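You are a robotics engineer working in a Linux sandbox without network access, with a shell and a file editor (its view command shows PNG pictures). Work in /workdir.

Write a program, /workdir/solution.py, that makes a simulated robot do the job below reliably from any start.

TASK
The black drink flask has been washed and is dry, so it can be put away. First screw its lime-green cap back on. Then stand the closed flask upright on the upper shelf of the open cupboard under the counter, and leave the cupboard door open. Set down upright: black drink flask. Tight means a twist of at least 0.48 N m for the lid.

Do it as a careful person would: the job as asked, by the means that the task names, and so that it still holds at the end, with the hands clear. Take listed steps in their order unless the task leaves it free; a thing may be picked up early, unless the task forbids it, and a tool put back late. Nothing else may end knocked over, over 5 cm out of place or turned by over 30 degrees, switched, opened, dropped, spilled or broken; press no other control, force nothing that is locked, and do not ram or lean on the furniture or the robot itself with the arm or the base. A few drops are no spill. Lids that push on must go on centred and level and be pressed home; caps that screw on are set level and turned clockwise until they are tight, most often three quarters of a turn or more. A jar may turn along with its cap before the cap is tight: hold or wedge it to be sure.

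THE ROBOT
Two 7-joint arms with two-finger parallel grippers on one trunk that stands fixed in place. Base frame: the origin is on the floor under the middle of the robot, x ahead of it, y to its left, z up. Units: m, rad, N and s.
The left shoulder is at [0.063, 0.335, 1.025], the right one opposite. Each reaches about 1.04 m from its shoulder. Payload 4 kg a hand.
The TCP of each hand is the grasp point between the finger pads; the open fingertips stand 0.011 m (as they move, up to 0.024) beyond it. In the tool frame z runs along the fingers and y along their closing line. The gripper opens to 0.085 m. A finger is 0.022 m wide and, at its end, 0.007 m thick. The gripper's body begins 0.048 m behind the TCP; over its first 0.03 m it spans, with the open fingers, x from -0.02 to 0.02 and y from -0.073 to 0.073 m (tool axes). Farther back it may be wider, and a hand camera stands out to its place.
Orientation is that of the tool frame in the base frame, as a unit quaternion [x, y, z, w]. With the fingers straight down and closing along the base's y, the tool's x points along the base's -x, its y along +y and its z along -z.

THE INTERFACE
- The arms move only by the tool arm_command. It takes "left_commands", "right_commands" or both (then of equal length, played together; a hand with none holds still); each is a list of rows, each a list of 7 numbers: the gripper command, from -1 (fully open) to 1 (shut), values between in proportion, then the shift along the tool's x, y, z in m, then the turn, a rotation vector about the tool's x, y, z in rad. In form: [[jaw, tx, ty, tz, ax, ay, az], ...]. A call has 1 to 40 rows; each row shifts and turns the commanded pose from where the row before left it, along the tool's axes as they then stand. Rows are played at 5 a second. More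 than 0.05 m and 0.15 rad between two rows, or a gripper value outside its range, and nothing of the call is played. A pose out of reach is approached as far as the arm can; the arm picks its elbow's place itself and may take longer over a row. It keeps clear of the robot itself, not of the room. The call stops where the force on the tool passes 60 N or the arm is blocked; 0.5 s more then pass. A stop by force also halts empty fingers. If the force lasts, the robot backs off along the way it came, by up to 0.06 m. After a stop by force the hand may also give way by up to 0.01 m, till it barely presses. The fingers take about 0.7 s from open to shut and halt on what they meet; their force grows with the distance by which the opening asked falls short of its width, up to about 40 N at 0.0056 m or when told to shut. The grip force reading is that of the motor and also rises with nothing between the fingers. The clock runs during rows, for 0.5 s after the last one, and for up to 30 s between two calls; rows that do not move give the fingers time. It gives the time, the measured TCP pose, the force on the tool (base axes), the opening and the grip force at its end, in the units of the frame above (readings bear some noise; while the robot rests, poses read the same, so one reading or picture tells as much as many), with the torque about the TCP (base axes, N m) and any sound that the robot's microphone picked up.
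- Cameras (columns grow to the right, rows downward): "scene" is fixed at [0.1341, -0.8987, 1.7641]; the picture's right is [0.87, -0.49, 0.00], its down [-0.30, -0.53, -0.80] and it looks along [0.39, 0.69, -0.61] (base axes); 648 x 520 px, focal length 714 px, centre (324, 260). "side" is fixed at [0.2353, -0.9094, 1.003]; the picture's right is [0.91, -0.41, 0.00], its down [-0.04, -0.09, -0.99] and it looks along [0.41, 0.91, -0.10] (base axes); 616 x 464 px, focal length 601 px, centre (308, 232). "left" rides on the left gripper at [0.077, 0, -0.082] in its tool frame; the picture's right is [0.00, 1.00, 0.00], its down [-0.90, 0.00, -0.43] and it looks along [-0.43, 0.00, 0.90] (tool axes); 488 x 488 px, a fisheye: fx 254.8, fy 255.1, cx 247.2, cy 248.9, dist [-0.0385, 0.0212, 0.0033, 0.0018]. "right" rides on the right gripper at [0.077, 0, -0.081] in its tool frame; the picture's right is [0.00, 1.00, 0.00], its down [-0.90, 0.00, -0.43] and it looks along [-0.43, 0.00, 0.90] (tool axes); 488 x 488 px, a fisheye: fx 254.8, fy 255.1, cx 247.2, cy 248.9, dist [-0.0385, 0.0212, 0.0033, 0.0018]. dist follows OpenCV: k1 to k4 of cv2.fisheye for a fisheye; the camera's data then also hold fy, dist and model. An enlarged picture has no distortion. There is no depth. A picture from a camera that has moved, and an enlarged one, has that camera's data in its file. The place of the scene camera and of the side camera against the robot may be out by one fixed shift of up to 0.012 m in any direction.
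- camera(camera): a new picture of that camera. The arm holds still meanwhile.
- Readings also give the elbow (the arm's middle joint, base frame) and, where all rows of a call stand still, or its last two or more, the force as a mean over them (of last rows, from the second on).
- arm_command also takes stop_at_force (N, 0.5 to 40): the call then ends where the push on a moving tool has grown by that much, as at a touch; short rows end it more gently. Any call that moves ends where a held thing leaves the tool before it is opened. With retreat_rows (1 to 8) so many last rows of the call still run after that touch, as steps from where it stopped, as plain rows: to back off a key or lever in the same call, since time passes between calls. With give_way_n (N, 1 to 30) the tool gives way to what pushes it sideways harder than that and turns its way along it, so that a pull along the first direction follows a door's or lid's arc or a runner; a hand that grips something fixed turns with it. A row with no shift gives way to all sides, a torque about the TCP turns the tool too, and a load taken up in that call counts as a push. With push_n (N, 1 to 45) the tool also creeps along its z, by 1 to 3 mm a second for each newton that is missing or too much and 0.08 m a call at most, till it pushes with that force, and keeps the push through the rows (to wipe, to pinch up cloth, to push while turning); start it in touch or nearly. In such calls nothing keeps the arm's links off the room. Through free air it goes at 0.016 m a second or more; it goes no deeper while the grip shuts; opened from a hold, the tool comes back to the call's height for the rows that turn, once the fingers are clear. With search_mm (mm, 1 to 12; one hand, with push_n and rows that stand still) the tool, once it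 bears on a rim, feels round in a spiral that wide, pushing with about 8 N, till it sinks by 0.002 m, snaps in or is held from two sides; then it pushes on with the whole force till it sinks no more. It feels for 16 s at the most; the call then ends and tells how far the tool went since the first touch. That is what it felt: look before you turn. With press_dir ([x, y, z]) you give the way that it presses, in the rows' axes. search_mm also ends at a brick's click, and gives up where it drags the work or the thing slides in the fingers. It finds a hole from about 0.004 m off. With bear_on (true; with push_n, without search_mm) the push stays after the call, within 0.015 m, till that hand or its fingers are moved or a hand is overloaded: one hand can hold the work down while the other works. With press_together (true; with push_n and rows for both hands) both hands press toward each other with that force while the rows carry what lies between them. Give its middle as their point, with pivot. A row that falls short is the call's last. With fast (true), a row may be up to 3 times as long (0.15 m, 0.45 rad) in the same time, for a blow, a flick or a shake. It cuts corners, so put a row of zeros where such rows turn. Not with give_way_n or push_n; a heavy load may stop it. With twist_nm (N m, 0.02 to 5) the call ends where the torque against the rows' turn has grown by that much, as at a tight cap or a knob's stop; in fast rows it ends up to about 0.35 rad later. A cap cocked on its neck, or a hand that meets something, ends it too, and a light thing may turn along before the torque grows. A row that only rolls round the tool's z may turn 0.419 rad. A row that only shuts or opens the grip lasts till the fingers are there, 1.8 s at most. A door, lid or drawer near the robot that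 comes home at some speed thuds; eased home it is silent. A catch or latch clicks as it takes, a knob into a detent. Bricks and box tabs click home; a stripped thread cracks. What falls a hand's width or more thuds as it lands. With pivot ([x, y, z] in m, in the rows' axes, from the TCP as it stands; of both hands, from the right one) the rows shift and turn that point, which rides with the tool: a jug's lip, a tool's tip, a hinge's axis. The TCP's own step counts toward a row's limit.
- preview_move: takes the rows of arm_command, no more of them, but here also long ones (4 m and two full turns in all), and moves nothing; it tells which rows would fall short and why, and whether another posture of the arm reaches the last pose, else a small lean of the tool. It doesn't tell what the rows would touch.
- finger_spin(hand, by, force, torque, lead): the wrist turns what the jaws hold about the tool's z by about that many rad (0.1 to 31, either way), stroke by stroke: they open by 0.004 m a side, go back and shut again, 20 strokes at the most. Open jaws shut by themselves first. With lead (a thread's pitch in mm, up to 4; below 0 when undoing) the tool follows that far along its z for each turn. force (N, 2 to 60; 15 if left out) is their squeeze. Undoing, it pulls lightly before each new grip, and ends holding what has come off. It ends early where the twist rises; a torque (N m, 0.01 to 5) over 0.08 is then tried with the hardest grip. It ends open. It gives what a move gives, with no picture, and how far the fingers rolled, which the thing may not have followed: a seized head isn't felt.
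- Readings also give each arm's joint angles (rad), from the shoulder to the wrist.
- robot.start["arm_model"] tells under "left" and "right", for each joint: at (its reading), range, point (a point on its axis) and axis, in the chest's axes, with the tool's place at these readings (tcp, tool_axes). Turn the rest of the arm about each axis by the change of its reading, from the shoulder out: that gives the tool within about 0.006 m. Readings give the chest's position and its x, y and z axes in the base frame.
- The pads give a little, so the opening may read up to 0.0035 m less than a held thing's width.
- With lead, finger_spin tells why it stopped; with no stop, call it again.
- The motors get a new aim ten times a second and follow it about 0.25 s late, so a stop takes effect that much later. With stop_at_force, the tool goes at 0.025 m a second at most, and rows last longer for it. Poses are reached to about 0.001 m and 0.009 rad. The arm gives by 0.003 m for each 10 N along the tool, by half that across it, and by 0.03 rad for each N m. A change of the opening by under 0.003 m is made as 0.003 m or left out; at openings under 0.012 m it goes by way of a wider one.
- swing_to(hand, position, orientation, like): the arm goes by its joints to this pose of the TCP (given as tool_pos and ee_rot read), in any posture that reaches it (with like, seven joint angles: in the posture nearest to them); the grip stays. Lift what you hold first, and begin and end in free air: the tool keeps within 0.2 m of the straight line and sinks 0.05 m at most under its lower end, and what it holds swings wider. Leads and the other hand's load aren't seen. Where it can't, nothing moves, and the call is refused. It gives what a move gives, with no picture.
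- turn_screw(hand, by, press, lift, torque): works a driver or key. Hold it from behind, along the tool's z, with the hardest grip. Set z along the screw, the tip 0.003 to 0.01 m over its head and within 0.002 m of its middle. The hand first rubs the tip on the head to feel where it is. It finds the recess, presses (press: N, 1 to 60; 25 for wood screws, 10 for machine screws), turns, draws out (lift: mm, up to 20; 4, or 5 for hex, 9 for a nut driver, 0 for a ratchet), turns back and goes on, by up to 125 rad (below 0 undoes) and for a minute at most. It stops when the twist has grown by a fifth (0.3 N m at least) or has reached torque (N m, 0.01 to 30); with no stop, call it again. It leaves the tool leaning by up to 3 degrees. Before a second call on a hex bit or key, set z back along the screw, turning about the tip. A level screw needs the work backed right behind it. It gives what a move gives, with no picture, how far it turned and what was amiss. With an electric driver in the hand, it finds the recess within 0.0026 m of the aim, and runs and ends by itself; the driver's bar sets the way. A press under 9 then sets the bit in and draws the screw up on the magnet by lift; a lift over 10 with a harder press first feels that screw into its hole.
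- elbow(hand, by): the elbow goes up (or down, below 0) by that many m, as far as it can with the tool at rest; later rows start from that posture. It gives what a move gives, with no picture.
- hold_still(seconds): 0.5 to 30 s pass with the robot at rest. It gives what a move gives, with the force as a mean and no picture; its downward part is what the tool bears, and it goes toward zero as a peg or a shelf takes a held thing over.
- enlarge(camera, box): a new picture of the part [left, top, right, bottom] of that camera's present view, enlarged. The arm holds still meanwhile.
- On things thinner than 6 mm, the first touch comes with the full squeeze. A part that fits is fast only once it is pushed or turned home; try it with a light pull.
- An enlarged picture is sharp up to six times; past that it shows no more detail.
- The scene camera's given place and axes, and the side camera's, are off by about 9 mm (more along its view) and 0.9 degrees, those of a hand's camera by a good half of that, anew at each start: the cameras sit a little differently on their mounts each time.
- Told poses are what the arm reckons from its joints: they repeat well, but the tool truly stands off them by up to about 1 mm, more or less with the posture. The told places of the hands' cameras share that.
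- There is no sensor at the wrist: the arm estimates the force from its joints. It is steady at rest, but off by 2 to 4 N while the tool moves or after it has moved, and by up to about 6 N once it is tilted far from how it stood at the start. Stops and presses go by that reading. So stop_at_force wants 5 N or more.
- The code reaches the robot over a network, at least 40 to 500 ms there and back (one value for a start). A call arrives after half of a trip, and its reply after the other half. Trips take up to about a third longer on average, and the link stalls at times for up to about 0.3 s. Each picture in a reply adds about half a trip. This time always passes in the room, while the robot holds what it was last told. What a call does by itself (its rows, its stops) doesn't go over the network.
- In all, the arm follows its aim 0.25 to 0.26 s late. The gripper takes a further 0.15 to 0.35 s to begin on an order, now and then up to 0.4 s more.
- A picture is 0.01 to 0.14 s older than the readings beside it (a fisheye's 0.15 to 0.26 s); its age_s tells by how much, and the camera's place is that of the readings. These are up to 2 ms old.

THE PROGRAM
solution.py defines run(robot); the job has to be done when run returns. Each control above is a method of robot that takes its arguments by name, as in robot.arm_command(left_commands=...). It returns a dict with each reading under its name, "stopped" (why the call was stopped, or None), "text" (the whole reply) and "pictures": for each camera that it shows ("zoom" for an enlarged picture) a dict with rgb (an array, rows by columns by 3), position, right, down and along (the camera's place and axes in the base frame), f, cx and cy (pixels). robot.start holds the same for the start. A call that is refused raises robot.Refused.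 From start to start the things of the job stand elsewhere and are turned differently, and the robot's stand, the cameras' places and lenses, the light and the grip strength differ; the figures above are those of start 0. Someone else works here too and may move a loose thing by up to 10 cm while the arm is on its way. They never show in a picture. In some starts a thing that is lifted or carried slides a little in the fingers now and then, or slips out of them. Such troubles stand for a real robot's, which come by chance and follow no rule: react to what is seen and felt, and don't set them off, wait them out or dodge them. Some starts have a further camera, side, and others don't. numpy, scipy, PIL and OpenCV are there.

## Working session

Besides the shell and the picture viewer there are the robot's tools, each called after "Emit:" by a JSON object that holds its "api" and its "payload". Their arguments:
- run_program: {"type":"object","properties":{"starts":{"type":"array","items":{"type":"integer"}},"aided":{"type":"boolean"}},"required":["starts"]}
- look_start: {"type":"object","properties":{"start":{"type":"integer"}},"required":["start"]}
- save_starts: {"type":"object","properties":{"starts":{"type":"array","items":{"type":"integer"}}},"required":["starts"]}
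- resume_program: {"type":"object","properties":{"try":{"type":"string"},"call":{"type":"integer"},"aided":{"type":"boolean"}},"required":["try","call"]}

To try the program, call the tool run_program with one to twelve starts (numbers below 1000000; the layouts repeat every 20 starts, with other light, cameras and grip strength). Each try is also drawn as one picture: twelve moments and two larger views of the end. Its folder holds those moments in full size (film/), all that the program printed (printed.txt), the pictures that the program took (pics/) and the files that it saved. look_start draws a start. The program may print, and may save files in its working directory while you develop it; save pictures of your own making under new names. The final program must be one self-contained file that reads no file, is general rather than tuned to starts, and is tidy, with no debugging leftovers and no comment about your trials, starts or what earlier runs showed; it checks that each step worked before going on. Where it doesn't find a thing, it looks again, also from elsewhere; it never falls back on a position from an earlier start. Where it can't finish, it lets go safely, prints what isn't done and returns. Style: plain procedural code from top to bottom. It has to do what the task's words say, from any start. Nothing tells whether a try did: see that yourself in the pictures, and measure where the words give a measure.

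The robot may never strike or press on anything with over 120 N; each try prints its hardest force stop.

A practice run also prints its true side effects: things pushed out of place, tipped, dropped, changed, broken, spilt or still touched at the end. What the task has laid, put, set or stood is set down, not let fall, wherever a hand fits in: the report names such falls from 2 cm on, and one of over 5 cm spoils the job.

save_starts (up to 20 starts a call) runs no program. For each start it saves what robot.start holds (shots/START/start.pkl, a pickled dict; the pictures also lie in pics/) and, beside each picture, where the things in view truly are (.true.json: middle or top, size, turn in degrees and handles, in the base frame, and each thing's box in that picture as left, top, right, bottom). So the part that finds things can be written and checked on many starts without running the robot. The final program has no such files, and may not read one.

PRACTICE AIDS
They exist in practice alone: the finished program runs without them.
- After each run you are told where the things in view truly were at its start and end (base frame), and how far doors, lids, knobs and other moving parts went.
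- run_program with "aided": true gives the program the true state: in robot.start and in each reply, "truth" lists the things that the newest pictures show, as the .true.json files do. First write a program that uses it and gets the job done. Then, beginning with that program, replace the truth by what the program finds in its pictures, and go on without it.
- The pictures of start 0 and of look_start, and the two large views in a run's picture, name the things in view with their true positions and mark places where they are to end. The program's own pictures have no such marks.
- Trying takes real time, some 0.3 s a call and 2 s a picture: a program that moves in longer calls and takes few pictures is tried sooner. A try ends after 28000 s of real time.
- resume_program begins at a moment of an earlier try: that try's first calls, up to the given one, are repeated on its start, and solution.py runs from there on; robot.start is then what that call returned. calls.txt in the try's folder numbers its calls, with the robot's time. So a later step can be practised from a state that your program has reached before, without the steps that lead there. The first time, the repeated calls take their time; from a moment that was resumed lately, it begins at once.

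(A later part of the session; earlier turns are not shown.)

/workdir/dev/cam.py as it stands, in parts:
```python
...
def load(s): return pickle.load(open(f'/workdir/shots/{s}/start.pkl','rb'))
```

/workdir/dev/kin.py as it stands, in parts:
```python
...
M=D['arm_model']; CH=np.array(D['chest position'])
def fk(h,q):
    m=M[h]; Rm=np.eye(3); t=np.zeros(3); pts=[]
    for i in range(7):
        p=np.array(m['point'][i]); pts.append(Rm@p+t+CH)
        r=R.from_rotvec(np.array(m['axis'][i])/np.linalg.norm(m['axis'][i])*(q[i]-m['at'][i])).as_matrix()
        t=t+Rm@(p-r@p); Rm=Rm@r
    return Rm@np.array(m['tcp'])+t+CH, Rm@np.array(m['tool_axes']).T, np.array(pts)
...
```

View /workdir/view/a.png

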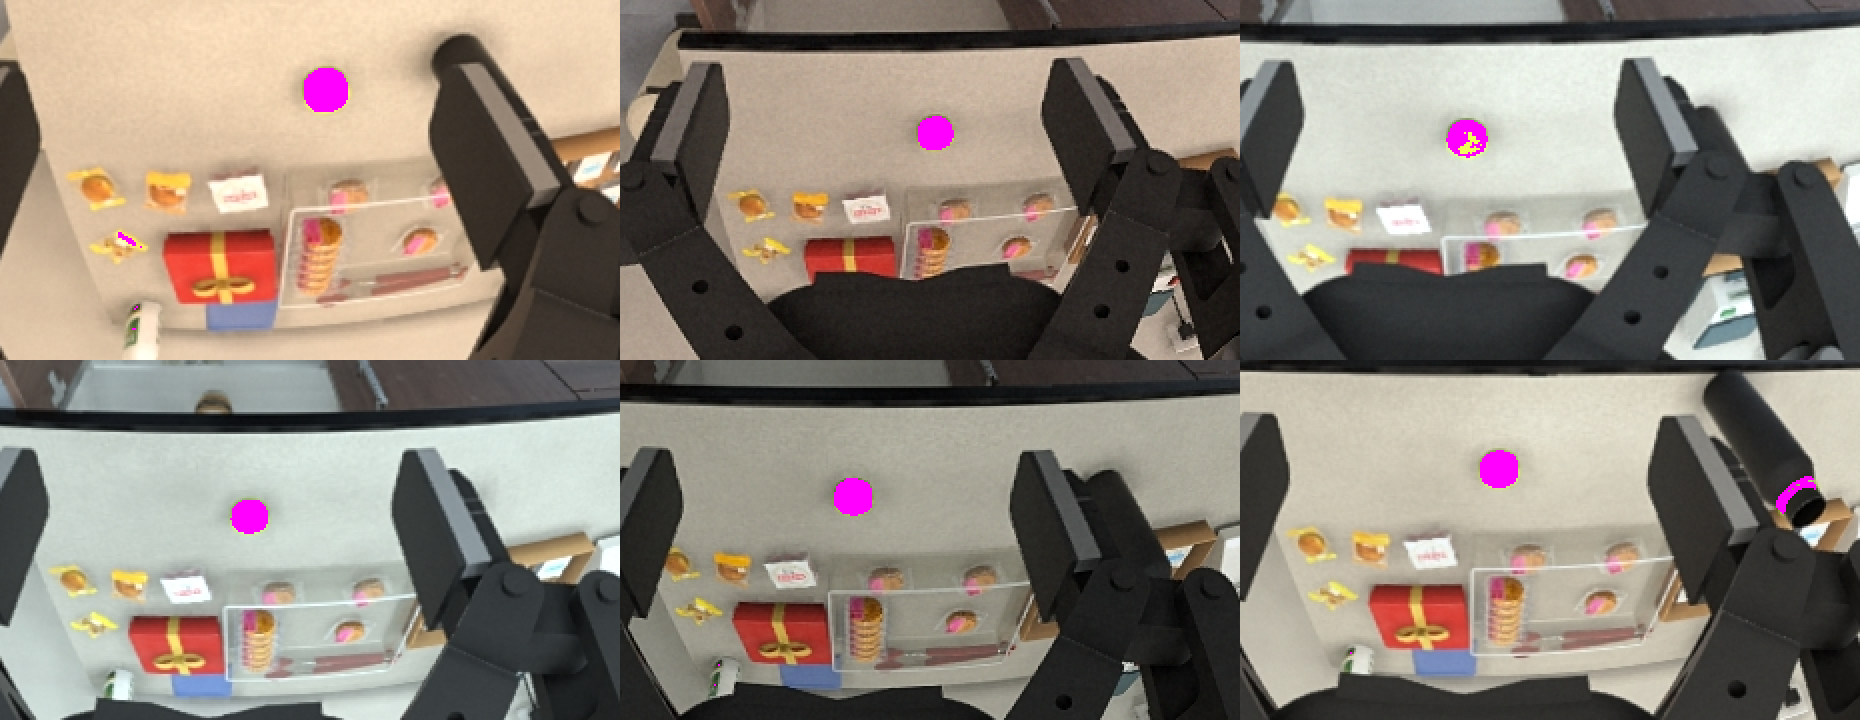

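```bash
cd /workdir; mkdir -p src; cat > src/a_head.py <<'E'
"""Screw the lime cap onto the black flask, then stand the flask on the upper cupboard shelf.

The left hand holds the flask on the counter while the right hand seats and tightens the cap.
The right hand then takes the flask from the side and sets it on a free part of the shelf.
"""
import cv2
import numpy as np
from scipy.ndimage import gaussian_filter, map_coordinates
from scipy.optimize import least_squares, minimize
from scipy.spatial.transform import Rotation

# Sizes of the furniture and of the things (m).
COUNTER_Z = 0.750
SHELF_Z = 0.444
RAIL_Z = 0.698
FLASK_R, BODY_H, FLASK_H, NECK_R = 0.034, 0.180, 0.233, 0.022
RING_R, RING_H, RING_UP = 0.0245, 0.003, 0.209
CAP_R, CAP_H = 0.025, 0.022

# The robot.
SHOULDER = {"left": np.array([0.063, 0.335, 1.025]), "right": np.array([0.063, -0.335, 1.025])}
HAND_LENGTH = 0.31
FULL_OPENING = 0.085
OPEN, SHUT = -1.0, 1.0
UP = np.array([0.0, 0.0, 1.0])

now = {}
jaws = {}
mount = {}


class Failed(Exception):
    """A step did not work and cannot be put right."""


E
cat > src/b_vision.py <<'E'
# ---------------------------------------------------------------- pictures

def project(view, points):
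    """Pixel (column, row) of points in the base frame."""
    c = (np.asarray(points) - view["position"]) @ view["axes"].T
    r = np.maximum(np.hypot(c[..., 0], c[..., 1]), 1e-9)
    t = np.arctan2(r, c[..., 2])
    scale = t * np.polyval(np.r_[view["dist"][::-1], 1.0], t * t) / r
    return c[..., :2] * scale[..., None] * view["f"] + view["centre"]


def rays(view, pixels):
    """Unit rays in the base frame through pixels (column, row)."""
    xy = (np.asarray(pixels, float) - view["centre"]) / view["f"]
    bent = np.maximum(np.linalg.norm(xy, axis=-1), 1e-9)
    t = bent.copy()
    for _ in range(8):
        t = bent / np.polyval(np.r_[view["dist"][::-1], 1.0], np.minimum(t, 1.2) ** 2)
    return np.concatenate([xy * (np.sin(t) / bent)[..., None], np.cos(t)[..., None]], -1) @ view["axes"]


def sample(view, image, points):
    """Values of an image at points in the base frame; NaN where they are out of view."""
    uv = project(view, points)
    return map_coordinates(image, [uv[..., 1], uv[..., 0]], order=1, cval=np.nan)


def make_view(picture, tcp, rot, shift):
    """A hand camera's picture, white balanced, with its place corrected by the mount's shift."""
    axes = np.array([picture["right"], picture["down"], picture["along"]], float)
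    view = {"position": np.asarray(picture["position"]) + shift @ axes, "axes": axes, "tcp": tcp, "rot": rot,
            "f": np.array([picture["f"], picture["fy"]]), "dist": np.asarray(picture["dist"]),
            "centre": np.array([picture["cx"], picture["cy"]]) - 0.5}
    rgb = picture["rgb"].astype(np.float32)
    high, low = rgb.max(2), rgb.min(2)
    plain = (high - low < 0.33 * high) & (high >= np.percentile(high, 65))
    view["rgb"] = rgb / np.median(rgb[plain], axis=0)
    view["grey"] = gaussian_filter(view["rgb"].mean(2), 0.6)

    # The scene is what lies inside the lens's circle and is not behind the fingers or the palm.
    pixels = np.dstack(np.meshgrid(np.arange(rgb.shape[1]), np.arange(rgb.shape[0])))
    view["rays"] = rays(view, pixels)
    eye, d = (view["position"] - tcp) @ rot, view["rays"] @ rot
    hit = eye + d * (eye[0] / np.maximum(-d[..., 0], 1e-6))[..., None]
    hand = (hit[..., 2] < -0.035) | ((hit[..., 2] < 0.03) & (abs(hit[..., 1]) > 0.036) & (abs(hit[..., 1]) < 0.12))
    view["lens"] = np.linalg.norm(pixels - view["centre"], axis=2) < 0.57 * rgb.shape[1]
    view["scene"] = np.where(view["lens"] & ~hand, 1.0, np.nan)
    return view


def polish(score, start, step):
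    """The parameters near start that give the best score, and that score."""
    simplex = start + np.vstack([np.zeros(len(start)), step * np.eye(len(start))])
    best = minimize(lambda p: -score(p[None])[0], start, method="Nelder-Mead",
                    options={"initial_simplex": simplex, "xatol": 2e-5})
    return best.x, -best.fun


def grid(*ranges):
    return np.stack(np.meshgrid(*[np.arange(*r) for r in ranges], indexing="ij"), -1).reshape(-1, len(ranges))


def mount_shift(views):
    """How far the camera sits from its told place, from the outline of the open finger pads."""
    points, outward = [], []
    for side in (-1, 1):
        y = side * FULL_OPENING / 2
        for t in np.linspace(0, 1, 8):
            points += [[0.014 * t - 0.007, y, 0.011], [-0.011, y, 0.026 * t - 0.02]]
            outward += [[0, -0.7 * side, 0.7], [0, -side, 0]]
        for t in np.linspace(0.002, 0.005, 4):
            points.append([0.0105, y + side * t, 0.0105])
            outward.append([0, 0, 1])
    view = views[0]
    points, outward = view["tcp"] + np.array(points) @ view["rot"].T, np.array(outward) @ view["rot"].T
    brightest = np.max([np.minimum(v["grey"], 1.0) for v in views], axis=0)

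    def score(shifts, width):
        moved = points - (shifts @ view["axes"])[:, None]
        step = sample(view, brightest, moved + width * outward) - sample(view, brightest, moved - width * outward)
        return np.nan_to_num(step).mean(1)

    shifts = grid((-0.02, 0.021, 0.001), (-0.02, 0.021, 0.001), (-0.034, 0.035, 0.002))
    return polish(lambda s: score(s, 0.0006), shifts[np.argmax(score(shifts, 0.0012))], 0.001)


def lime_blobs(view):
    """The lime-green patches of a picture as masks, the largest first."""
    hue, saturation, value = cv2.split(cv2.cvtColor(cv2.GaussianBlur(view["rgb"], (0, 0), 0.6), cv2.COLOR_RGB2HSV))
    chroma = saturation * value
    wide = (hue > 57) & (hue < 95) & (saturation > 0.3) & (chroma > 0.07) & view["lens"]
    sure = wide & (hue > 63.5) & (hue < 82) & (saturation > 0.45)
    wide &= chroma > 0.45 * cv2.dilate(chroma * wide, np.ones((3, 3)))
    count, labels = cv2.connectedComponents(wide.astype(np.uint8))
    blobs = [labels == k for k in range(1, count) if (labels == k).sum() >= 12]
    return sorted((b for b in blobs if sure[b].mean() > 0.15), key=lambda b: -b.sum())


def fit_disc(view, blob, guess, radius, height, spread, lean=1e-4, lower_half=False):
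    """Fit the outline of a short upright cylinder to a patch: its middle, its axis and the misfit (m).

    spread (m) and lean (rad) say how far the middle may be from the guess and the axis from upright.
    """
    seen = view["rays"][blob]
    ahead = seen.mean(0) / np.linalg.norm(seen.mean(0))
    right = np.cross(ahead, UP) / np.linalg.norm(np.cross(ahead, UP))
    angles = np.linspace(np.pi, 2 * np.pi, 17) if lower_half else np.linspace(0, 2 * np.pi, 32, endpoint=False)
    ways = np.outer(np.cos(angles), right) + np.outer(np.sin(angles), np.cross(right, ahead))
    reach = seen @ ways.T / (seen @ ahead)[:, None]
    inner = cv2.erode(view["lens"].astype(np.uint8), np.ones((5, 5)), borderValue=0)[blob] > 0
    whole = inner[reach.argmax(0)]
    turn = np.linspace(0, 2 * np.pi, 90, endpoint=False)
    rims = np.array([[radius * np.cos(t), radius * np.sin(t), z] for t in turn for z in (-height / 2, height / 2)])

    def misfit(p):
        d = p[:3] + Rotation.from_rotvec([p[3], p[4], 0]).apply(rims) - view["position"]
        return ((d @ ways.T / (d @ ahead)[:, None]).max(0) - reach.max(0))[whole] * view["f"][0]

    p = start = np.r_[guess, 0.0, 0.0]
    sigma = np.r_[np.broadcast_to(spread, 3), lean, lean]
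    for loss in ("soft_l1", "cauchy"):
        p = least_squares(lambda q: np.r_[misfit(q), np.sinh((q - start) / sigma / 20) * 20], p,
                          loss=loss, x_scale=np.minimum(sigma, 0.01)).x
    error = np.percentile(abs(misfit(p)), 75) if whole.sum() >= 6 else np.inf
    distance = np.linalg.norm(p[:3] - view["position"])
    return p[:3], Rotation.from_rotvec([p[3], p[4], 0]).apply(UP), error * distance / view["f"][0]


def find_cap(view):
    """Middle of the cap where it stands on the counter, or None."""
    for blob in lime_blobs(view)[:4]:
        ray = view["rays"][blob].mean(0)
        if ray[2] > -0.1:
            continue
        guess = view["position"] + ray * (COUNTER_Z + CAP_H / 2 - view["position"][2]) / ray[2]
        middle, _, error = fit_disc(view, blob, guess, CAP_R, CAP_H, [0.05, 0.05, 0.0002])
        if error < 0.003 and abs(middle[2] - guess[2]) < 0.004:
            return np.r_[middle[:2], guess[2]]
    return None


def find_flask(view, near=None):
    """Foot of the flask where it stands on the counter, from its dark outline and lime neck, or None."""
    heights = COUNTER_Z + np.r_[np.linspace(0.01, BODY_H - 0.005, 14), 0.19, 0.2, 0.218, 0.228]
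    radii = np.interp(heights - COUNTER_Z, [BODY_H, RING_UP], [FLASK_R, NECK_R + 0.001])
    shade = np.log(np.clip(view["grey"], 0.12, 0.8)) * view["scene"]
    blobs = lime_blobs(view)
    lime = np.any(blobs, axis=0) if blobs else np.zeros(shade.shape, bool)
    lime = cv2.dilate(lime.astype(np.float32), np.ones((7, 7)))

    def outline(places, width):
        toward = view["position"][:2] - places
        distance = np.maximum(np.linalg.norm(toward, axis=1), 0.05)[:, None, None]
        toward = toward[:, None] / distance
        sine = radii[:, None] / distance
        total = 0.0
        for side in (-1, 1):
            normal = toward * sine + side * toward[..., ::-1] * [1, -1] * np.sqrt(1 - sine ** 2)
            z = np.broadcast_to(heights[:, None], normal.shape[:2] + (1,))
            inside, outside = (sample(view, shade, np.concatenate([places[:, None] + normal * (radii[:, None] + w), z], 2))
                               for w in (-width, width))
            total = total + np.nan_to_num(np.clip(outside - inside, -1, 1)).mean(1) / 2
        return total

    def has_ring(places):
        toward = view["position"][:2] - places
        front = places + RING_R * toward / np.maximum(np.linalg.norm(toward, axis=1), 0.05)[:, None]
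        return sample(view, lime, np.c_[front, np.full(len(places), COUNTER_Z + RING_UP)]) > 0.5

    places = grid((0.5, 1.1, 0.004), (-0.6, 0.7, 0.004))
    if near is not None:
        places = places[np.linalg.norm(places - near[:2], axis=1) < 0.15]
    places = places[has_ring(places)]
    if not len(places):
        return None
    place = places[np.argmax(outline(places, 0.005))]
    width = 1.5 * np.linalg.norm(place - view["position"][:2]) / view["f"][0]
    place, _ = polish(lambda p: outline(p, max(width, 0.001)), place, 0.003)
    return np.r_[place, COUNTER_Z] if outline(place[None], 0.005)[0] > 0.35 else None


def find_corner(view):
    """The counter's front right corner (x, y) from its black edge strip, or None."""
    shade = np.log(np.clip(view["grey"], 0.1, 1.0)) * view["scene"]
    xs, ys = np.arange(0.45, 0.8, 0.001), np.arange(-0.7, 0.3, 0.002)
    top = sample(view, shade, np.stack(np.broadcast_arrays(xs[:, None], ys, COUNTER_Z), -1))
    rise = np.nan_to_num(top[8:] - top[:-8])
    row = np.argmax(np.clip(rise, 0, None).sum(1))
    rows = np.arange(max(row - 12, 0), min(row + 13, len(rise)))
    step = rise[rows].max(0)
    end = np.argmin(np.cumsum(step - 0.55 * np.percentile(step, 80)))
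    along = slice(end + 10, end + 200)
    if end < 10 or len(ys) - end < 100 or np.median(step[along]) < 0.6:
        return None
    weight = np.clip(rise[rows, along] - 0.7 * step[along], 1e-9, None)
    edge = np.median(xs[rows + 4] @ weight / weight.sum(0))
    return np.array([edge, ys[end]])


E
cat > dev/t1.py <<'E'
import pickle, json, time, glob, sys
exec(open('src/a_head.py').read()+open('src/b_vision.py').read())
np.set_printoptions(precision=1,suppress=True,linewidth=160)
capT={0:(.73,-.05),1:(.73,-.05),2:(.73,0),3:(.73,-.05),4:(.73,-.05),5:(.78,0),6:(.73,-.1),7:(.73,-.15),8:(.73,-.05),9:(.78,-.1)}
f=lambda a,b:None if a is None else (a[:2]-b)*1000
for s in range(10):
    P=pickle.load(open(f'runs/004_start{s}/P.pkl','rb')); t0=time.time()
    T=[x for x in json.load(open(f'shots/{s}/pics/000_scene.true.json'))['things'] if 'bottle' in x['name']][0]['centre'][:2]
    for h in ('left','right'):
        Q=[p for p in P if p['hand']==h]
        sh,sc=mount_shift([make_view(p,p['tcp'],p['rot'],np.zeros(3)) for p in Q[:2]])
        V=[make_view(p,p['tcp'],p['rot'],sh) for p in Q[:4]]
        print(s,h[0],sh*1000,'%.2f'%sc,'cap',*[f(find_cap(v),capT[s]) for v in V],'fl',*[f(find_flask(v),T) for v in V],*(['cor']+[f(find_corner(v),capT[s]) for v in V] if h=='right' else []))
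print(time.time()-t0)
E
python3 dev/t1.py
```

```text
0 l [-0.9  1.4 -0.9] 0.40 cap [-0.  -0.1] [0.1 1.1] [ 1.2 -0.2] fl [33.9 -4. ] [ 12.3 -11.8] [ 20.8 -26.1]
0 r [-2.8 -3.7  7.9] 0.47 cap [3.8 5.4] [1.8 5.4] [ 3.  -6.5] [ 3.2 -4.6] fl [3. 6.] [15.1 13.8] [18.7  4. ] None cor [-136.4 -342. ] [-134.6 -342. ] [-133.3 -356. ] None
1 l [-3.4 -7.8  0.2] 0.43 cap [ 4.5 -8.7] None None fl [15.7 -7. ] [ 4.7 -3. ] [ 8.1 -6.4]
1 r [0.  2.3 9.5] 0.53 cap [2.2 0.8] [6.8 3.1] [-1.2  1.6] [-0.4  0.3] fl None [7.  9.6] [ 6.3 15.3] None cor [-135.3 -348. ] [-130.5 -346. ] [-134.8 -348. ] None
2 l [-5.2  1.   3.3] 0.43 cap [2.4 2.9] [ 2.5 -2.2] None fl [28.8  2.3] [ 8.3 -8.1] [  9.7 -13.6]
2 r [ 0.3  3.6 18. ] 0.41 cap [-0.6 -5.6] [ 0.1 -7.5] [-0.7  3.4] [-1.6  1.3] fl None [19.6 13.2] [ 5.3 14.7] None cor [-135.9 -354. ] [-134.5 -356. ] [-134.8 -346. ] None
3 l [-1.5 -1.6  2.5] 0.37 cap None [4.1 4.9] None fl [14.9  1.2] [ 6.1 -4.4] [  6.8 -11.2]
3 r [1.7 3.8 7.7] 0.51 cap [-6.1 -2.4] [ 0.5 -1.7] [6.4 0.7] [7.2 0.3] fl None [12.7 18.4] None None cor [-142.2 -348. ] [-134.9 -346. ] [-130.2 -348. ] None
4 l [-0.1  3.3  1.2] 0.36 cap [-6.   8.4] [ 2.8 -9.9] [  1.8 -11.2] fl [19.7  0.4] [10.5 -7.6] [ 10.3 -12.5]
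4 r [-0.8 -4.3  6.9] 0.51 cap [-3.2 -4.4] [-1.2 -4.6] [1.4 3.5] [1.7 1.6] fl None [5.1 2.2] None None cor [-138.3 -352. ] [-136.2 -352. ] [-133.8 -346. ] None
5 l [4.1 1.5 4.9] 0.42 cap None [-0.9 -1.2] [ 0.6 -0.3] fl [ 5.6 -1.6] [10.5 -4.5] [ 14.8 -10.7]
5 r [-10.1   0.2  -9.7] 0.49 cap [-4.6 -3.1] [ 0.1 -3.8] [ 5.1 -0. ] [4.7 1.6] fl None [ -7.1 -11.6] [6.5 4.8] None cor [-141.5 -238. ] [-135.2 -352. ] [-130.3 -350. ] [-130.8 -350. ]
6 l [-0.4 -1.7 -1.3] 0.46 cap None [3.  1.4] [3.1 0.2] fl [2.5 1.1] [ 7.8 -6.6] [ 5.4 -4.2]
6 r [ 0.1  0.1 -9.3] 0.46 cap [ 3.8 -2.7] [4.7 1.1] [3.8 2.5] [4.8 1.5] fl None [13.1  5.6] [13.5  7.7] [14.8  6.1] cor [-134.6 -354. ] [-132.8 -346. ] [-132.3 -346. ] None
7 l [ 4.4  2.2 -5.8] 0.39 cap [-2.  -2.2] [-3.  -1.4] [-0.6 -1.7] fl None [  7.6 -11.9] [ 19.1 -30.2]
7 r [-2.3 -2.1  3.1] 0.48 cap [ 6.7 -3.6] [ 8.  -2.2] [-1.9  4.1] [-0.6  3.1] fl None [ 5.2 -1.6] [ 7.3 16.1] None cor [-131.5 -354. ] [-130.5 -350. ] [-137.1 -342. ] [-135.6 -336. ]
8 l [-0.8  4.6  4.2] 0.45 cap None [ 2.7 -4.6] [  2.1 -11.5] fl None [  4.3 -13.9] [  3.4 -19. ]
8 r [-8.4  5.7 -1.1] 0.36 cap [-9.  6.] [-6.4  0.8] [ 6.3 -1.7] [ 3.3 -1. ] fl None [8.7 9.9] [10.5  7.1] None cor [-143.6 -346. ] [-138.5 -348. ] [-129.3 -354. ] None
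9 l [ 3.   1.9 -6.5] 0.46 cap None [-1.3 -4.3] None fl [15.6 -0.7] [  4.2 -12.8] [  4.2 -17.5]
9 r [-2.5  3.8 23.2] 0.53 cap [4.2 1.2] [7.  1.3] [-4.8  1. ] [-7.2 -0.4] fl None [18.8 22.2] [ 4.2 14.8] None cor [-134.6 -348. ] [-131.3 -348. ] [-138.8 -346. ] [-139.6 -342. ]
1.6478753089904785
```

```bash
cd /workdir; cat > dev/k2.py <<'E'
import sys; sys.path.insert(0,'dev')
from kin import *
np.set_printoptions(precision=2,suppress=True,linewidth=150)
def ik0(h,pos,rot,q0,j3=0):
    lo,hi=np.array(M[h]['range']).T
    def f(q):
        p,r,_=fk(h,q)
        return np.r_[(p-pos)*3,R.from_matrix(r@rot.T).as_rotvec(),0.1*(q[2]-j3)]
    s=least_squares(f,np.clip(q0,lo+.06,hi-.06),bounds=(lo+.02,hi-.02))
    p,r,pts=fk(h,s.x)
    return s.x,np.linalg.norm(p-pos),R.from_matrix(r@rot.T).magnitude(),pts
L=[-0.5,0.8,0,1.9,1.2,-1.5,-0.3]; Rr=[0.8,1,0,2,-1,-1.5,-0.3]
for h,pos,rot,q0 in [
 ('left',[0.52,0.42,1.10],side(-50,-10),L),('left',[0.5,0.42,1.10],side(-55,10),L),
 ('left',[0.50,0.41,0.9],side(-55,-10),L),('left',[0.62,0.24,0.9],side(-55,-10),L),('left',[0.52,0.17,0.9],side(-55,-10),L),('left',[0.64,0.0,0.9],side(-55,-10),L),
 ('left',[0.86,0.28,0.9],side(-55,-10),L),('left',[0.95,0.28,0.9],side(-40,-10),L),('left',[0.75,0.44,0.9],side(-55,-10),L),('left',[0.69,-0.2,0.9],side(-75,-10),L),
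 ('right',[0.55,-0.2,1.1],side(-25,0),Rr),('right',[0.52,-0.15,0.885],side(-25,0),Rr),('right',[0.67,-0.2,0.885],side(-25,0),Rr),('right',[0.53,-0.2,0.75],side(-25,0),Rr),
 ('right',[0.53,-0.2,0.585],side(-25,0),Rr),('right',[0.53,-0.33,0.585],side(-20,0),Rr),('right',[0.53,0.04,0.585],side(-20,0),Rr),('right',[0.56,0.04,0.585],side(0,0),Rr),('right',[0.79,0.04,0.585],side(5,0),Rr),('right',[0.79,-0.33,0.585],side(-15,0),Rr),
 ('right',[0.51,-0.15,0.58],side(-15,15),Rr),
 ]:
    q,e,er,pts=ik0(h,np.array(pos),rot,np.array(q0,float)); print(h,pos,q,'err %.3f %.3f'%(e,er),'elb',pts[3],'wr',pts[5])
E
python3 dev/k2.py
```

```text
left [0.52, 0.42, 1.1] [-0.89  0.75 -0.    1.96  1.67 -1.81 -0.43] err 0.000 0.000 elb [0.24 0.56 1.33] wr [0.32 0.65 1.05]
left [0.5, 0.42, 1.1] [-0.91  0.54  0.    1.85  1.91 -1.64 -0.71] err 0.000 0.000 elb [0.19 0.51 1.38] wr [0.33 0.67 1.15]
left [0.5, 0.41, 0.9] [-0.9   1.24  0.    1.82  1.84 -1.77 -0.08] err 0.000 0.000 elb [0.3  0.64 1.16] wr [0.33 0.66 0.85]
left [0.62, 0.24, 0.9] [-0.4   1.24 -0.    1.84  1.35 -1.73 -0.06] err 0.000 0.000 elb [0.43 0.49 1.16] wr [0.45 0.49 0.85]
left [0.52, 0.17, 0.9] [-0.31  1.29 -0.    2.19  1.34 -1.84  0.34] err 0.000 0.000 elb [0.44 0.46 1.14] wr [0.35 0.42 0.85]
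left [0.64, 0.0, 0.9] [ 0.19  1.24 -0.    1.85  0.76 -1.71 -0.03] err 0.000 0.000 elb [0.45 0.26 1.16] wr [0.47 0.25 0.85]
left [0.86, 0.28, 0.9] [-0.31  1.5   0.    0.79  1.24 -1.47 -0.81] err 0.000 0.000 elb [0.46 0.46 1.05] wr [0.69 0.53 0.85]
left [0.95, 0.28, 0.9] [-0.22  1.55  0.    0.66  1.01 -1.19 -0.76] err 0.000 0.000 elb [0.47 0.43 1.03] wr [0.72 0.48 0.85]
left [0.75, 0.44, 0.9] [-0.61  1.44 -0.    0.96  1.45 -1.7  -0.74] err 0.000 0.000 elb [0.4  0.57 1.08] wr [0.58 0.69 0.85]
left [0.69, -0.2, 0.9] [ 0.4   1.39 -0.    1.12  0.92 -1.35 -0.5 ] err 0.000 0.000 elb [0.44 0.17 1.1 ] wr [0.61 0.09 0.85]
right [0.55, -0.2, 1.1] [ 0.89  0.52 -0.    2.21 -1.35 -1.48  0.39] err 0.000 0.000 elb [ 0.2  -0.17  1.39] wr [ 0.27 -0.07  1.1 ]
right [0.52, -0.15, 0.885] [ 1.04  1.15 -0.    2.08 -1.48 -1.58 -0.08] err 0.000 0.000 elb [ 0.26 -0.    1.2 ] wr [ 0.24 -0.02  0.89]
right [0.67, -0.2, 0.885] [ 0.67  1.15  0.    1.88 -1.11 -1.52  0.1 ] err 0.000 0.000 elb [ 0.36 -0.1   1.2 ] wr [ 0.39 -0.07  0.89]
right [0.53, -0.2, 0.75] [ 0.94  1.51  0.    1.95 -1.38 -1.63 -0.31] err 0.000 0.000 elb [0.31 0.01 1.05] wr [ 0.25 -0.07  0.75]
right [0.53, -0.2, 0.585] [ 0.94  1.9   0.    1.49 -1.38 -1.62 -0.24] err 0.000 0.000 elb [ 0.3  -0.01  0.89] wr [ 0.25 -0.07  0.59]
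right [0.53, -0.33, 0.585] [ 0.53  2.01  0.    1.72 -0.96 -1.93 -0.47] err 0.000 0.000 elb [ 0.39 -0.14  0.85] wr [ 0.24 -0.22  0.59]
right [0.53, 0.04, 0.585] [ 1.21  1.93  0.    0.84 -1.56 -1.57  0.37] err 0.000 0.000 elb [0.2  0.04 0.88] wr [0.24 0.15 0.59]
right [0.56, 0.04, 0.585] [ 1.09  1.87 -0.    1.22 -1.09 -1.55  0.04] err 0.000 0.000 elb [0.25 0.02 0.9 ] wr [0.25 0.04 0.59]
right [0.79, 0.04, 0.585] [ 0.68  1.98  0.    0.64 -0.66 -1.14  0.31] err 0.000 0.000 elb [ 0.36 -0.09  0.86] wr [0.48 0.01 0.59]
right [0.79, -0.33, 0.585] [ 0.18  1.88  0.    1.14 -0.45 -1.46  0.05] err 0.000 0.000 elb [ 0.46 -0.26  0.9 ] wr [ 0.49 -0.25  0.59]
right [0.51, -0.15, 0.58] [ 1.01  1.74  0.    1.76 -1.2  -1.43 -0.35] err 0.000 0.000 elb [0.29 0.02 0.95] wr [ 0.22 -0.07  0.66]
```

```bash
cd /workdir; cat > src/c_motion.py <<'E'
# ---------------------------------------------------------------- moving

def sideways(yaw, pitch=0.0):
    """Tool axes with the fingers level (pitch above 0: dipped) and the camera on top; degrees."""
    return Rotation.from_euler("ZY", [yaw, pitch], degrees=True).as_matrix() @ [[0, 0, 1], [0, -1, 0], [1, 0, 0]]


def downward(yaw, tilt=0.0):
    """Tool axes with the fingers down (tilt above 0: reaching out) and the camera on the near side; degrees."""
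    return sideways(yaw, 90 - tilt) * [-1, -1, 1]


def jaw_for(opening):
    return 1 - 2 * opening / FULL_OPENING


def pose(hand):
    return np.array(now[hand + "_tool_pos"]), Rotation.from_quat(now[hand + "_ee_rot"]).as_matrix()


def play(robot, hand, rows, **options):
    """Play rows with one hand; gives why the call was stopped, or None."""
    rows = [[float(v) for v in row] for row in rows]
    now.update(robot.arm_command(**{hand + "_commands": rows}, **options))
    jaws[hand] = rows[-1][0]
    return now["stopped"]


def rest(robot):
    now.update(robot.hold_still(seconds=0.5))


def move(robot, hand, position, rot=None, step=0.04, **options):
    """Go in a straight line, easing in and out; gives why the call was stopped, or None."""
    start, turned = pose(hand)
    shift = np.asarray(position) - start
    turn = Rotation.from_matrix(turned.T @ (turned if rot is None else rot)).as_rotvec()
    count = int(min(np.ceil(max(np.linalg.norm(shift) / step, np.linalg.norm(turn) / 0.13, 1)), 37))
    shares = np.convolve(np.ones(count), [1, 1, 1]) / (3 * count)
    rows = []
    for share in shares:
        rows.append([jaws[hand], *(turned.T @ shift * share), *(turn * share)])
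        turned = turned @ Rotation.from_rotvec(turn * share).as_matrix()
    return play(robot, hand, rows, **options)


def go(robot, hand, position, rot=None, step=0.04):
    """A move through free air that has to arrive."""
    stopped = move(robot, hand, position, rot, step)
    if stopped or np.linalg.norm(pose(hand)[0] - position) > 0.012:
        raise Failed(f"the {hand} hand did not get to {np.round(position, 3)} ({stopped or 'out of reach'})")


def swing(robot, hand, position, rot, like):
    now.update(robot.swing_to(hand=hand, position=[float(v) for v in position],
                              orientation=Rotation.from_matrix(rot).as_quat().tolist(), like=like))
    if now["stopped"] or np.linalg.norm(pose(hand)[0] - position) > 0.02:
        raise Failed(f"the {hand} arm did not swing to {np.round(position, 3)}")


def grip(robot, hand, jaw):
    """Work the fingers and give their opening once they have settled."""
    play(robot, hand, [[jaw, 0, 0, 0, 0, 0, 0]] * 4)
    return now[hand + "_width"]


def holds(hand, radius):
    return jaws[hand] == SHUT and 2 * radius - 0.008 < now[hand + "_width"] < 2 * radius + 0.004


def look(robot, hand):
    rest(robot)
    picture = robot.camera(camera=hand)["pictures"][hand]
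    return make_view(picture, *pose(hand), mount[hand])


E
cat > dev/hook.py <<'E'


# ---- development only
import pickle as _pk
_run = run
class _Spy:
    def __init__(s, r): s.r = r; s.start = r.start; s.Refused = r.Refused; s.n = 0; s.P = []; s.log = open('log.txt', 'w')
    def __getattr__(s, name):
        def call(**k):
            s.n += 1
            try: o = getattr(s.r, name)(**k)
            except s.Refused as e:
                s.log.write(f'{s.n} {name} REFUSED {e}\n'); raise
            if name in ('camera', 'enlarge'):
                h = k['camera']; p = dict(list(o['pictures'].values())[0]); p['hand'] = h; p['n'] = s.n; p['now'] = {a: b for a, b in now.items() if a not in ('pictures', 'arm_model')}
                if h in mount: p['tcp'], p['rot'] = pose(h); p['mount'] = mount[h].copy()
                p['truth'] = o.get('truth'); s.P.append(p); s.log.write(f'{s.n} {name} {h} pic{len(s.P)-1}\n')
            elif name == 'preview_move': s.log.write(f'{s.n} preview {o["text"]}\n')
            else:
                h = k.get('hand') or ('left' if 'left_commands' in k else 'right' if 'right_commands' in k else s.__dict__.get('h', 'right')); s.h = h
                extra = [l for l in o['text'].split('\n') if not l.startswith(('t:', 'left_', 'right_', 'chest', 'left joints', 'right joints'))]
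                s.log.write(f"{s.n} {name[:5]} {h[0]} t={o['t']} p={o[h+'_tool_pos']} w={o[h+'_width']} g={o[h+'_gripper_force']} F={o[h+'_wrist_force']} T={o[h+'_wrist_torque']} q={np.round(o[h+'_joint angles'],2).tolist()} { {a:b for a,b in k.items() if not a.endswith('commands') and a not in ('hand','position','orientation','like','seconds')} or ''} {extra or ''}\n")
            s.log.flush()
            return o
        return call
def run(robot):
    s = _Spy(robot)
    def trace(*a):
        s.log.write('   # ' + ' '.join(str(np.round(x, 4).tolist()) if isinstance(x, (np.ndarray, float, np.floating)) else str(x) for x in a) + '\n')
    globals()['trace'] = trace
    try: _run(s)
    finally:
        for p in s.P: p['png'] = cv2.imencode('.png', p.pop('rgb'))[1]
        _pk.dump(s.P, open('P.pkl', 'wb'))
E
cat > src/d_job.py <<'E'
def run(robot):
    now.update(robot.start)
    first = {}
    for hand in SHOULDER:
        jaws[hand], mount[hand] = OPEN, np.zeros(3)
        first[hand] = make_view(robot.start["pictures"][hand], *pose(hand), mount[hand])
    go(robot, "right", [0.5, -0.17, 1.05], downward(0, 30))
    swing(robot, "left", [0.5, 0.42, 1.1], sideways(-55, 10), [-0.91, 0.54, 0, 1.85, 1.91, -1.64, -0.71])
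    for hand in SHOULDER:
        mount[hand], sc = mount_shift([look(robot, hand), first[hand]]); trace(hand, mount[hand], sc)
    view = look(robot, "right")
    corner, cap = find_corner(view), find_cap(view)
    flask = find_flask(look(robot, "left"))
    trace(corner, cap, flask)
    rot = sideways(-55, -10)
    ahead = sideways(-55)[:, 2]
    for back in (0.2, 0.11, 0.06, 0.005):
        go(robot, "left", flask + 0.15 * UP - back * ahead, rot)
        flask = find_flask(look(robot, "left"), flask); trace(flask)
    trace(grip(robot, "left", SHUT))
    trace(find_flask(look(robot, "left"), flask))
    rot = downward(0, 22)
    grip(robot, "right", OPEN)
    for up in (0.1, 0.04, 0.0):
        go(robot, "right", cap + (0.004 + up) * UP - 0.012 * rot[:, 2], rot)
        cap = find_cap(look(robot, "right")); trace(cap)
    trace(grip(robot, "right", SHUT))
    look(robot, "right")
    spot = np.array([min(corner[0] + 0.08, 0.69), -0.2, COUNTER_Z])
    go(robot, "right", pose("right")[0] + 0.03 * UP)
    look(robot, "right")
    rot = downward(-10, 22)
    go(robot, "right", spot + 0.3 * UP - 0.012 * rot[:, 2], rot)
    look(robot, "right")
    go(robot, "left", pose("left")[0] + 0.015 * UP)
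    look(robot, "left")
    ahead = sideways(-75)[:, 2]
    go(robot, "left", spot + 0.165 * UP - 0.005 * ahead, sideways(-75, -10))
    look(robot, "left")
    move(robot, "left", spot + 0.14 * UP - 0.005 * ahead, step=0.003, stop_at_force=7)
    grip(robot, "left", OPEN)
    grip(robot, "left", SHUT)
    look(robot, "left")
    go(robot, "right", spot + (FLASK_H + 0.015 + 0.006) * UP - 0.012 * rot[:, 2], rot)
    look(robot, "left"); look(robot, "right")
E
cat > dev/mk.sh <<'E'
cd /workdir; cat src/a_head.py src/b_vision.py src/c_motion.py ${1:-src/d_job.py} dev/hook.py > solution.py; python3 -m py_compile solution.py
E
sh dev/mk.sh
```

```text
(no output)
```

Emit:
{"api": "run_program", "payload": {"starts": [13]}}

```text
start 13: the program ran to its end; ended at 89 s after 60 calls; force stops 0; side effects: flask is still touched; flask/cap is still touched; picture: runs/005_start13/film.png
truly, at the start (base frame, m): black drink bottle middle [0.794, 0.216, 0.866], turned 95.0 degrees
truly, at the end (base frame, m): black drink bottle middle [0.685, -0.18, 0.868], turned 60.0 degrees; lid middle [0.688, -0.199, 1.0], turned -100.0 degrees; red-label pastry middle [0.945, -0.195, 0.762], turned -78.0 degrees; orange date cake pack middle [0.95, -0.29, 0.763], turned -10.0 degrees; mooncake middle [0.962, -0.05, 0.766], turned -82.0 degrees; yellow egg cake pack middle [0.95, -0.385, 0.763], turned -160.0 degrees; mooncake middle [1.025, -0.08, 0.784], turned -90.0 degrees; mooncake middle [1.051, -0.08, 0.784], turned -90.0 degrees; mooncake middle [1.077, -0.08, 0.784], turned -90.0 degrees; mooncake middle [0.97, 0.1, 0.766], turned -65.0 degrees; paper cup middle [0.796, -0.157, 0.5], turned -90.0 degrees; clear display tub middle [1.042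, 0.018, 0.787], turned -90.0 degrees; mooncake middle [1.103, -0.08, 0.784], turned -90.0 degrees
truly, parts that move: shop scale tare button slides from 0 (shut) to 2 (open) mm: -0 at the start, -0 to -0 on the way, -0 at the end
```

```bash
cd /workdir; cat > dev/lg.py <<'E'
import sys,re,glob
d=sorted(glob.glob(f'/workdir/runs/{sys.argv[1]}*'))[-1]
a=int(sys.argv[2]) if len(sys.argv)>2 else 0; b=int(sys.argv[3]) if len(sys.argv)>3 else 9999
n=0
for l in open(d+'/log.txt'):
    m=re.match(r'(\d+) ',l)
    if m: n=int(m.group(1))
    if not a<=n<=b or ' hold_' in l and 'H' not in sys.argv: continue
    if 'Q' not in sys.argv: l=re.sub(r' q=\[.*?\]','',l)
    if 'T' not in sys.argv: l=re.sub(r' T=\[.*?\]','',l)
    print(l.rstrip().replace(', ',','))
E
cat > dev/pics.py <<'E'
import sys,glob,pickle,cv2,numpy as np
def loadP(tag):
    d=sorted(glob.glob(f'/workdir/runs/{tag}*'))[-1]; P=pickle.load(open(d+'/P.pkl','rb'))
    for p in P: p['rgb']=cv2.imdecode(p['png'],1)
    return P
if __name__=='__main__':
    ims=[]
    for a in sys.argv[1:]:
        tag,idx=a.split(':'); P=loadP(tag)
        for i in (range(len(P)) if idx=='all' else map(int,idx.split(','))):
            im=cv2.resize(P[i]['rgb'],(488,488))[:400].copy(); cv2.putText(im,f'{tag}:{i%len(P)}',(3,16),0,0.55,(255,255,0),1); ims.append(im)
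    k=min(4,len(ims)) if len(ims)!=6 else 3
    while len(ims)%k: ims.append(ims[0]*0)
    cv2.imwrite('/workdir/view/a.png',np.vstack([np.hstack(ims[i:i+k]) for i in range(0,len(ims),k)])[...,::-1])
E
python3 dev/lg.py 005 0 99 Q; python3 dev/pics.py 005:5,7,8,11,12,16,18,19
```

```text
1 arm_c r t=2.3 p=[0.5,-0.1694,1.0506] w=0.0851 g=0.0 F=[0.5,0.1,0.3] q=[0.53,0.09,0.02,1.89,0.37,0.73,2.41]
2 swing l t=15.3 p=[0.5005,0.4201,1.0996] w=0.0851 g=0.0 F=[1.8,0.7,2.6] q=[-0.92,0.54,-0.01,1.85,1.91,-1.63,-0.7]
4 camera left pic0
   # left [-0.0021,-0.0001,0.0036] 0.4276
6 camera right pic1
   # right [0.0036,-0.0041,0.0033] 0.4772
8 camera right pic2
10 camera left pic3
   # [0.6456,-0.45] [0.7819,-0.1022,0.761] [0.8136,0.2022,0.75]
11 arm_c l t=26.4 p=[0.6977,0.3654,0.8999] w=0.0851 g=0.1 F=[1.7,1.7,1.4] q=[-0.67,1.34,-0.21,1.36,1.6,-1.55,-0.45]
13 camera left pic4
   # [0.8006,0.2077,0.75]
14 arm_c l t=29.8 p=[0.7374,0.2975,0.9] w=0.0851 g=0.0 F=[2.2,1.7,1.0] q=[-0.56,1.35,-0.26,1.35,1.51,-1.45,-0.43]
16 camera left pic5
   # [0.7981,0.2116,0.75]
17 arm_c l t=33.1 p=[0.7643,0.2607,0.8997] w=0.0851 g=0.1 F=[1.2,1.6,2.5] q=[-0.48,1.36,-0.29,1.31,1.45,-1.39,-0.43]
19 camera left pic6
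   # [0.7967,0.2128,0.75]
20 arm_c l t=36.5 p=[0.7934,0.2166,0.9] w=0.0851 g=0.0 F=[1.4,1.0,3.5] q=[-0.4,1.39,-0.32,1.23,1.4,-1.32,-0.45]
22 camera left pic7
   # [0.796,0.2132,0.75]
23 arm_c l t=40.4 p=[0.7933,0.2169,0.9001] w=0.0676 g=29.0 F=[1.0,0.9,3.3] q=[-0.4,1.39,-0.32,1.23,1.4,-1.32,-0.44]
   # 0.0676
25 camera left pic8
   # None
26 arm_c r t=43.8 p=[0.5001,-0.1696,1.0507] w=0.0851 g=0.0 F=[-0.2,-0.5,1.0] q=[0.53,0.09,0.02,1.89,0.37,0.73,2.41]
27 arm_c r t=46.9 p=[0.7778,-0.1021,0.8757] w=0.0851 g=0.0 F=[-0.8,-0.6,1.6] q=[0.35,0.96,-0.02,0.94,0.2,0.88,2.69]
29 camera right pic9
   # [0.7801,-0.1015,0.761]
30 arm_c r t=50.5 p=[0.7754,-0.1016,0.816] w=0.0851 g=0.1 F=[0.1,-0.6,2.5] q=[0.35,1.03,-0.02,1.0,0.22,0.76,2.65]
32 camera right pic10
   # [0.7813,-0.1013,0.761]
33 arm_c r t=54.0 p=[0.777,-0.101,0.7755] w=0.0851 g=0.1 F=[0.2,-0.6,1.2] q=[0.36,1.09,-0.01,1.01,0.23,0.7,2.62]
35 camera right pic11
   # [0.7815,-0.101,0.761]
36 arm_c r t=58.2 p=[0.7772,-0.101,0.7763] w=0.0496 g=28.0 F=[0.2,-0.4,1.3] q=[0.36,1.09,-0.01,1.01,0.23,0.7,2.62]
   # 0.0496
38 camera right pic12
39 arm_c r t=61.5 p=[0.7766,-0.1012,0.8065] w=0.0496 g=27.9 F=[0.3,-0.3,1.3] q=[0.35,1.04,-0.02,1.0,0.23,0.75,2.63]
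41 camera right pic13
42 arm_c r t=66.1 p=[0.6863,-0.1997,1.0614] w=0.0496 g=28.1 F=[0.3,-0.7,0.7] q=[0.29,0.56,0.01,1.11,0.17,1.13,2.64]
44 camera right pic14
45 arm_c l t=69.2 p=[0.7931,0.2169,0.9149] w=0.0676 g=29.4 F=[2.0,0.6,-1.3] q=[-0.4,1.36,-0.32,1.25,1.4,-1.32,-0.45]
47 camera left pic15
48 arm_c l t=74.5 p=[0.6892,-0.1961,0.9156] w=0.0652 g=28.3 F=[1.9,1.2,1.4] q=[0.17,1.43,-0.49,1.13,1.28,-1.08,-0.36]
50 camera left pic16
51 arm_c l t=78.1 p=[0.6892,-0.1951,0.9158] w=0.0652 g=28.5 F=[2.2,1.2,2.9] q=[0.17,1.43,-0.49,1.13,1.27,-1.08,-0.35] {'stop_at_force': 7} ["stopped in row 5 (left hand): the force on the tool changed by as much as was asked; the commanded pose now lies on the row's line,as far along as the tool got"]
52 arm_c l t=80.1 p=[0.6893,-0.1948,0.9157] w=0.0851 g=0.1 F=[2.1,1.9,2.4] q=[0.17,1.43,-0.49,1.13,1.28,-1.08,-0.36]
53 arm_c l t=82.3 p=[0.6892,-0.1948,0.9156] w=0.0652 g=29.1 F=[2.1,1.8,2.0] q=[0.17,1.43,-0.49,1.14,1.28,-1.08,-0.36]
55 camera left pic17
56 arm_c r t=85.7 p=[0.6854,-0.1996,1.0148] w=0.0496 g=28.0 F=[-1.0,-0.7,0.9] q=[0.29,0.57,0.01,1.25,0.2,0.98,2.6]
58 camera left pic18
60 camera right pic19
```

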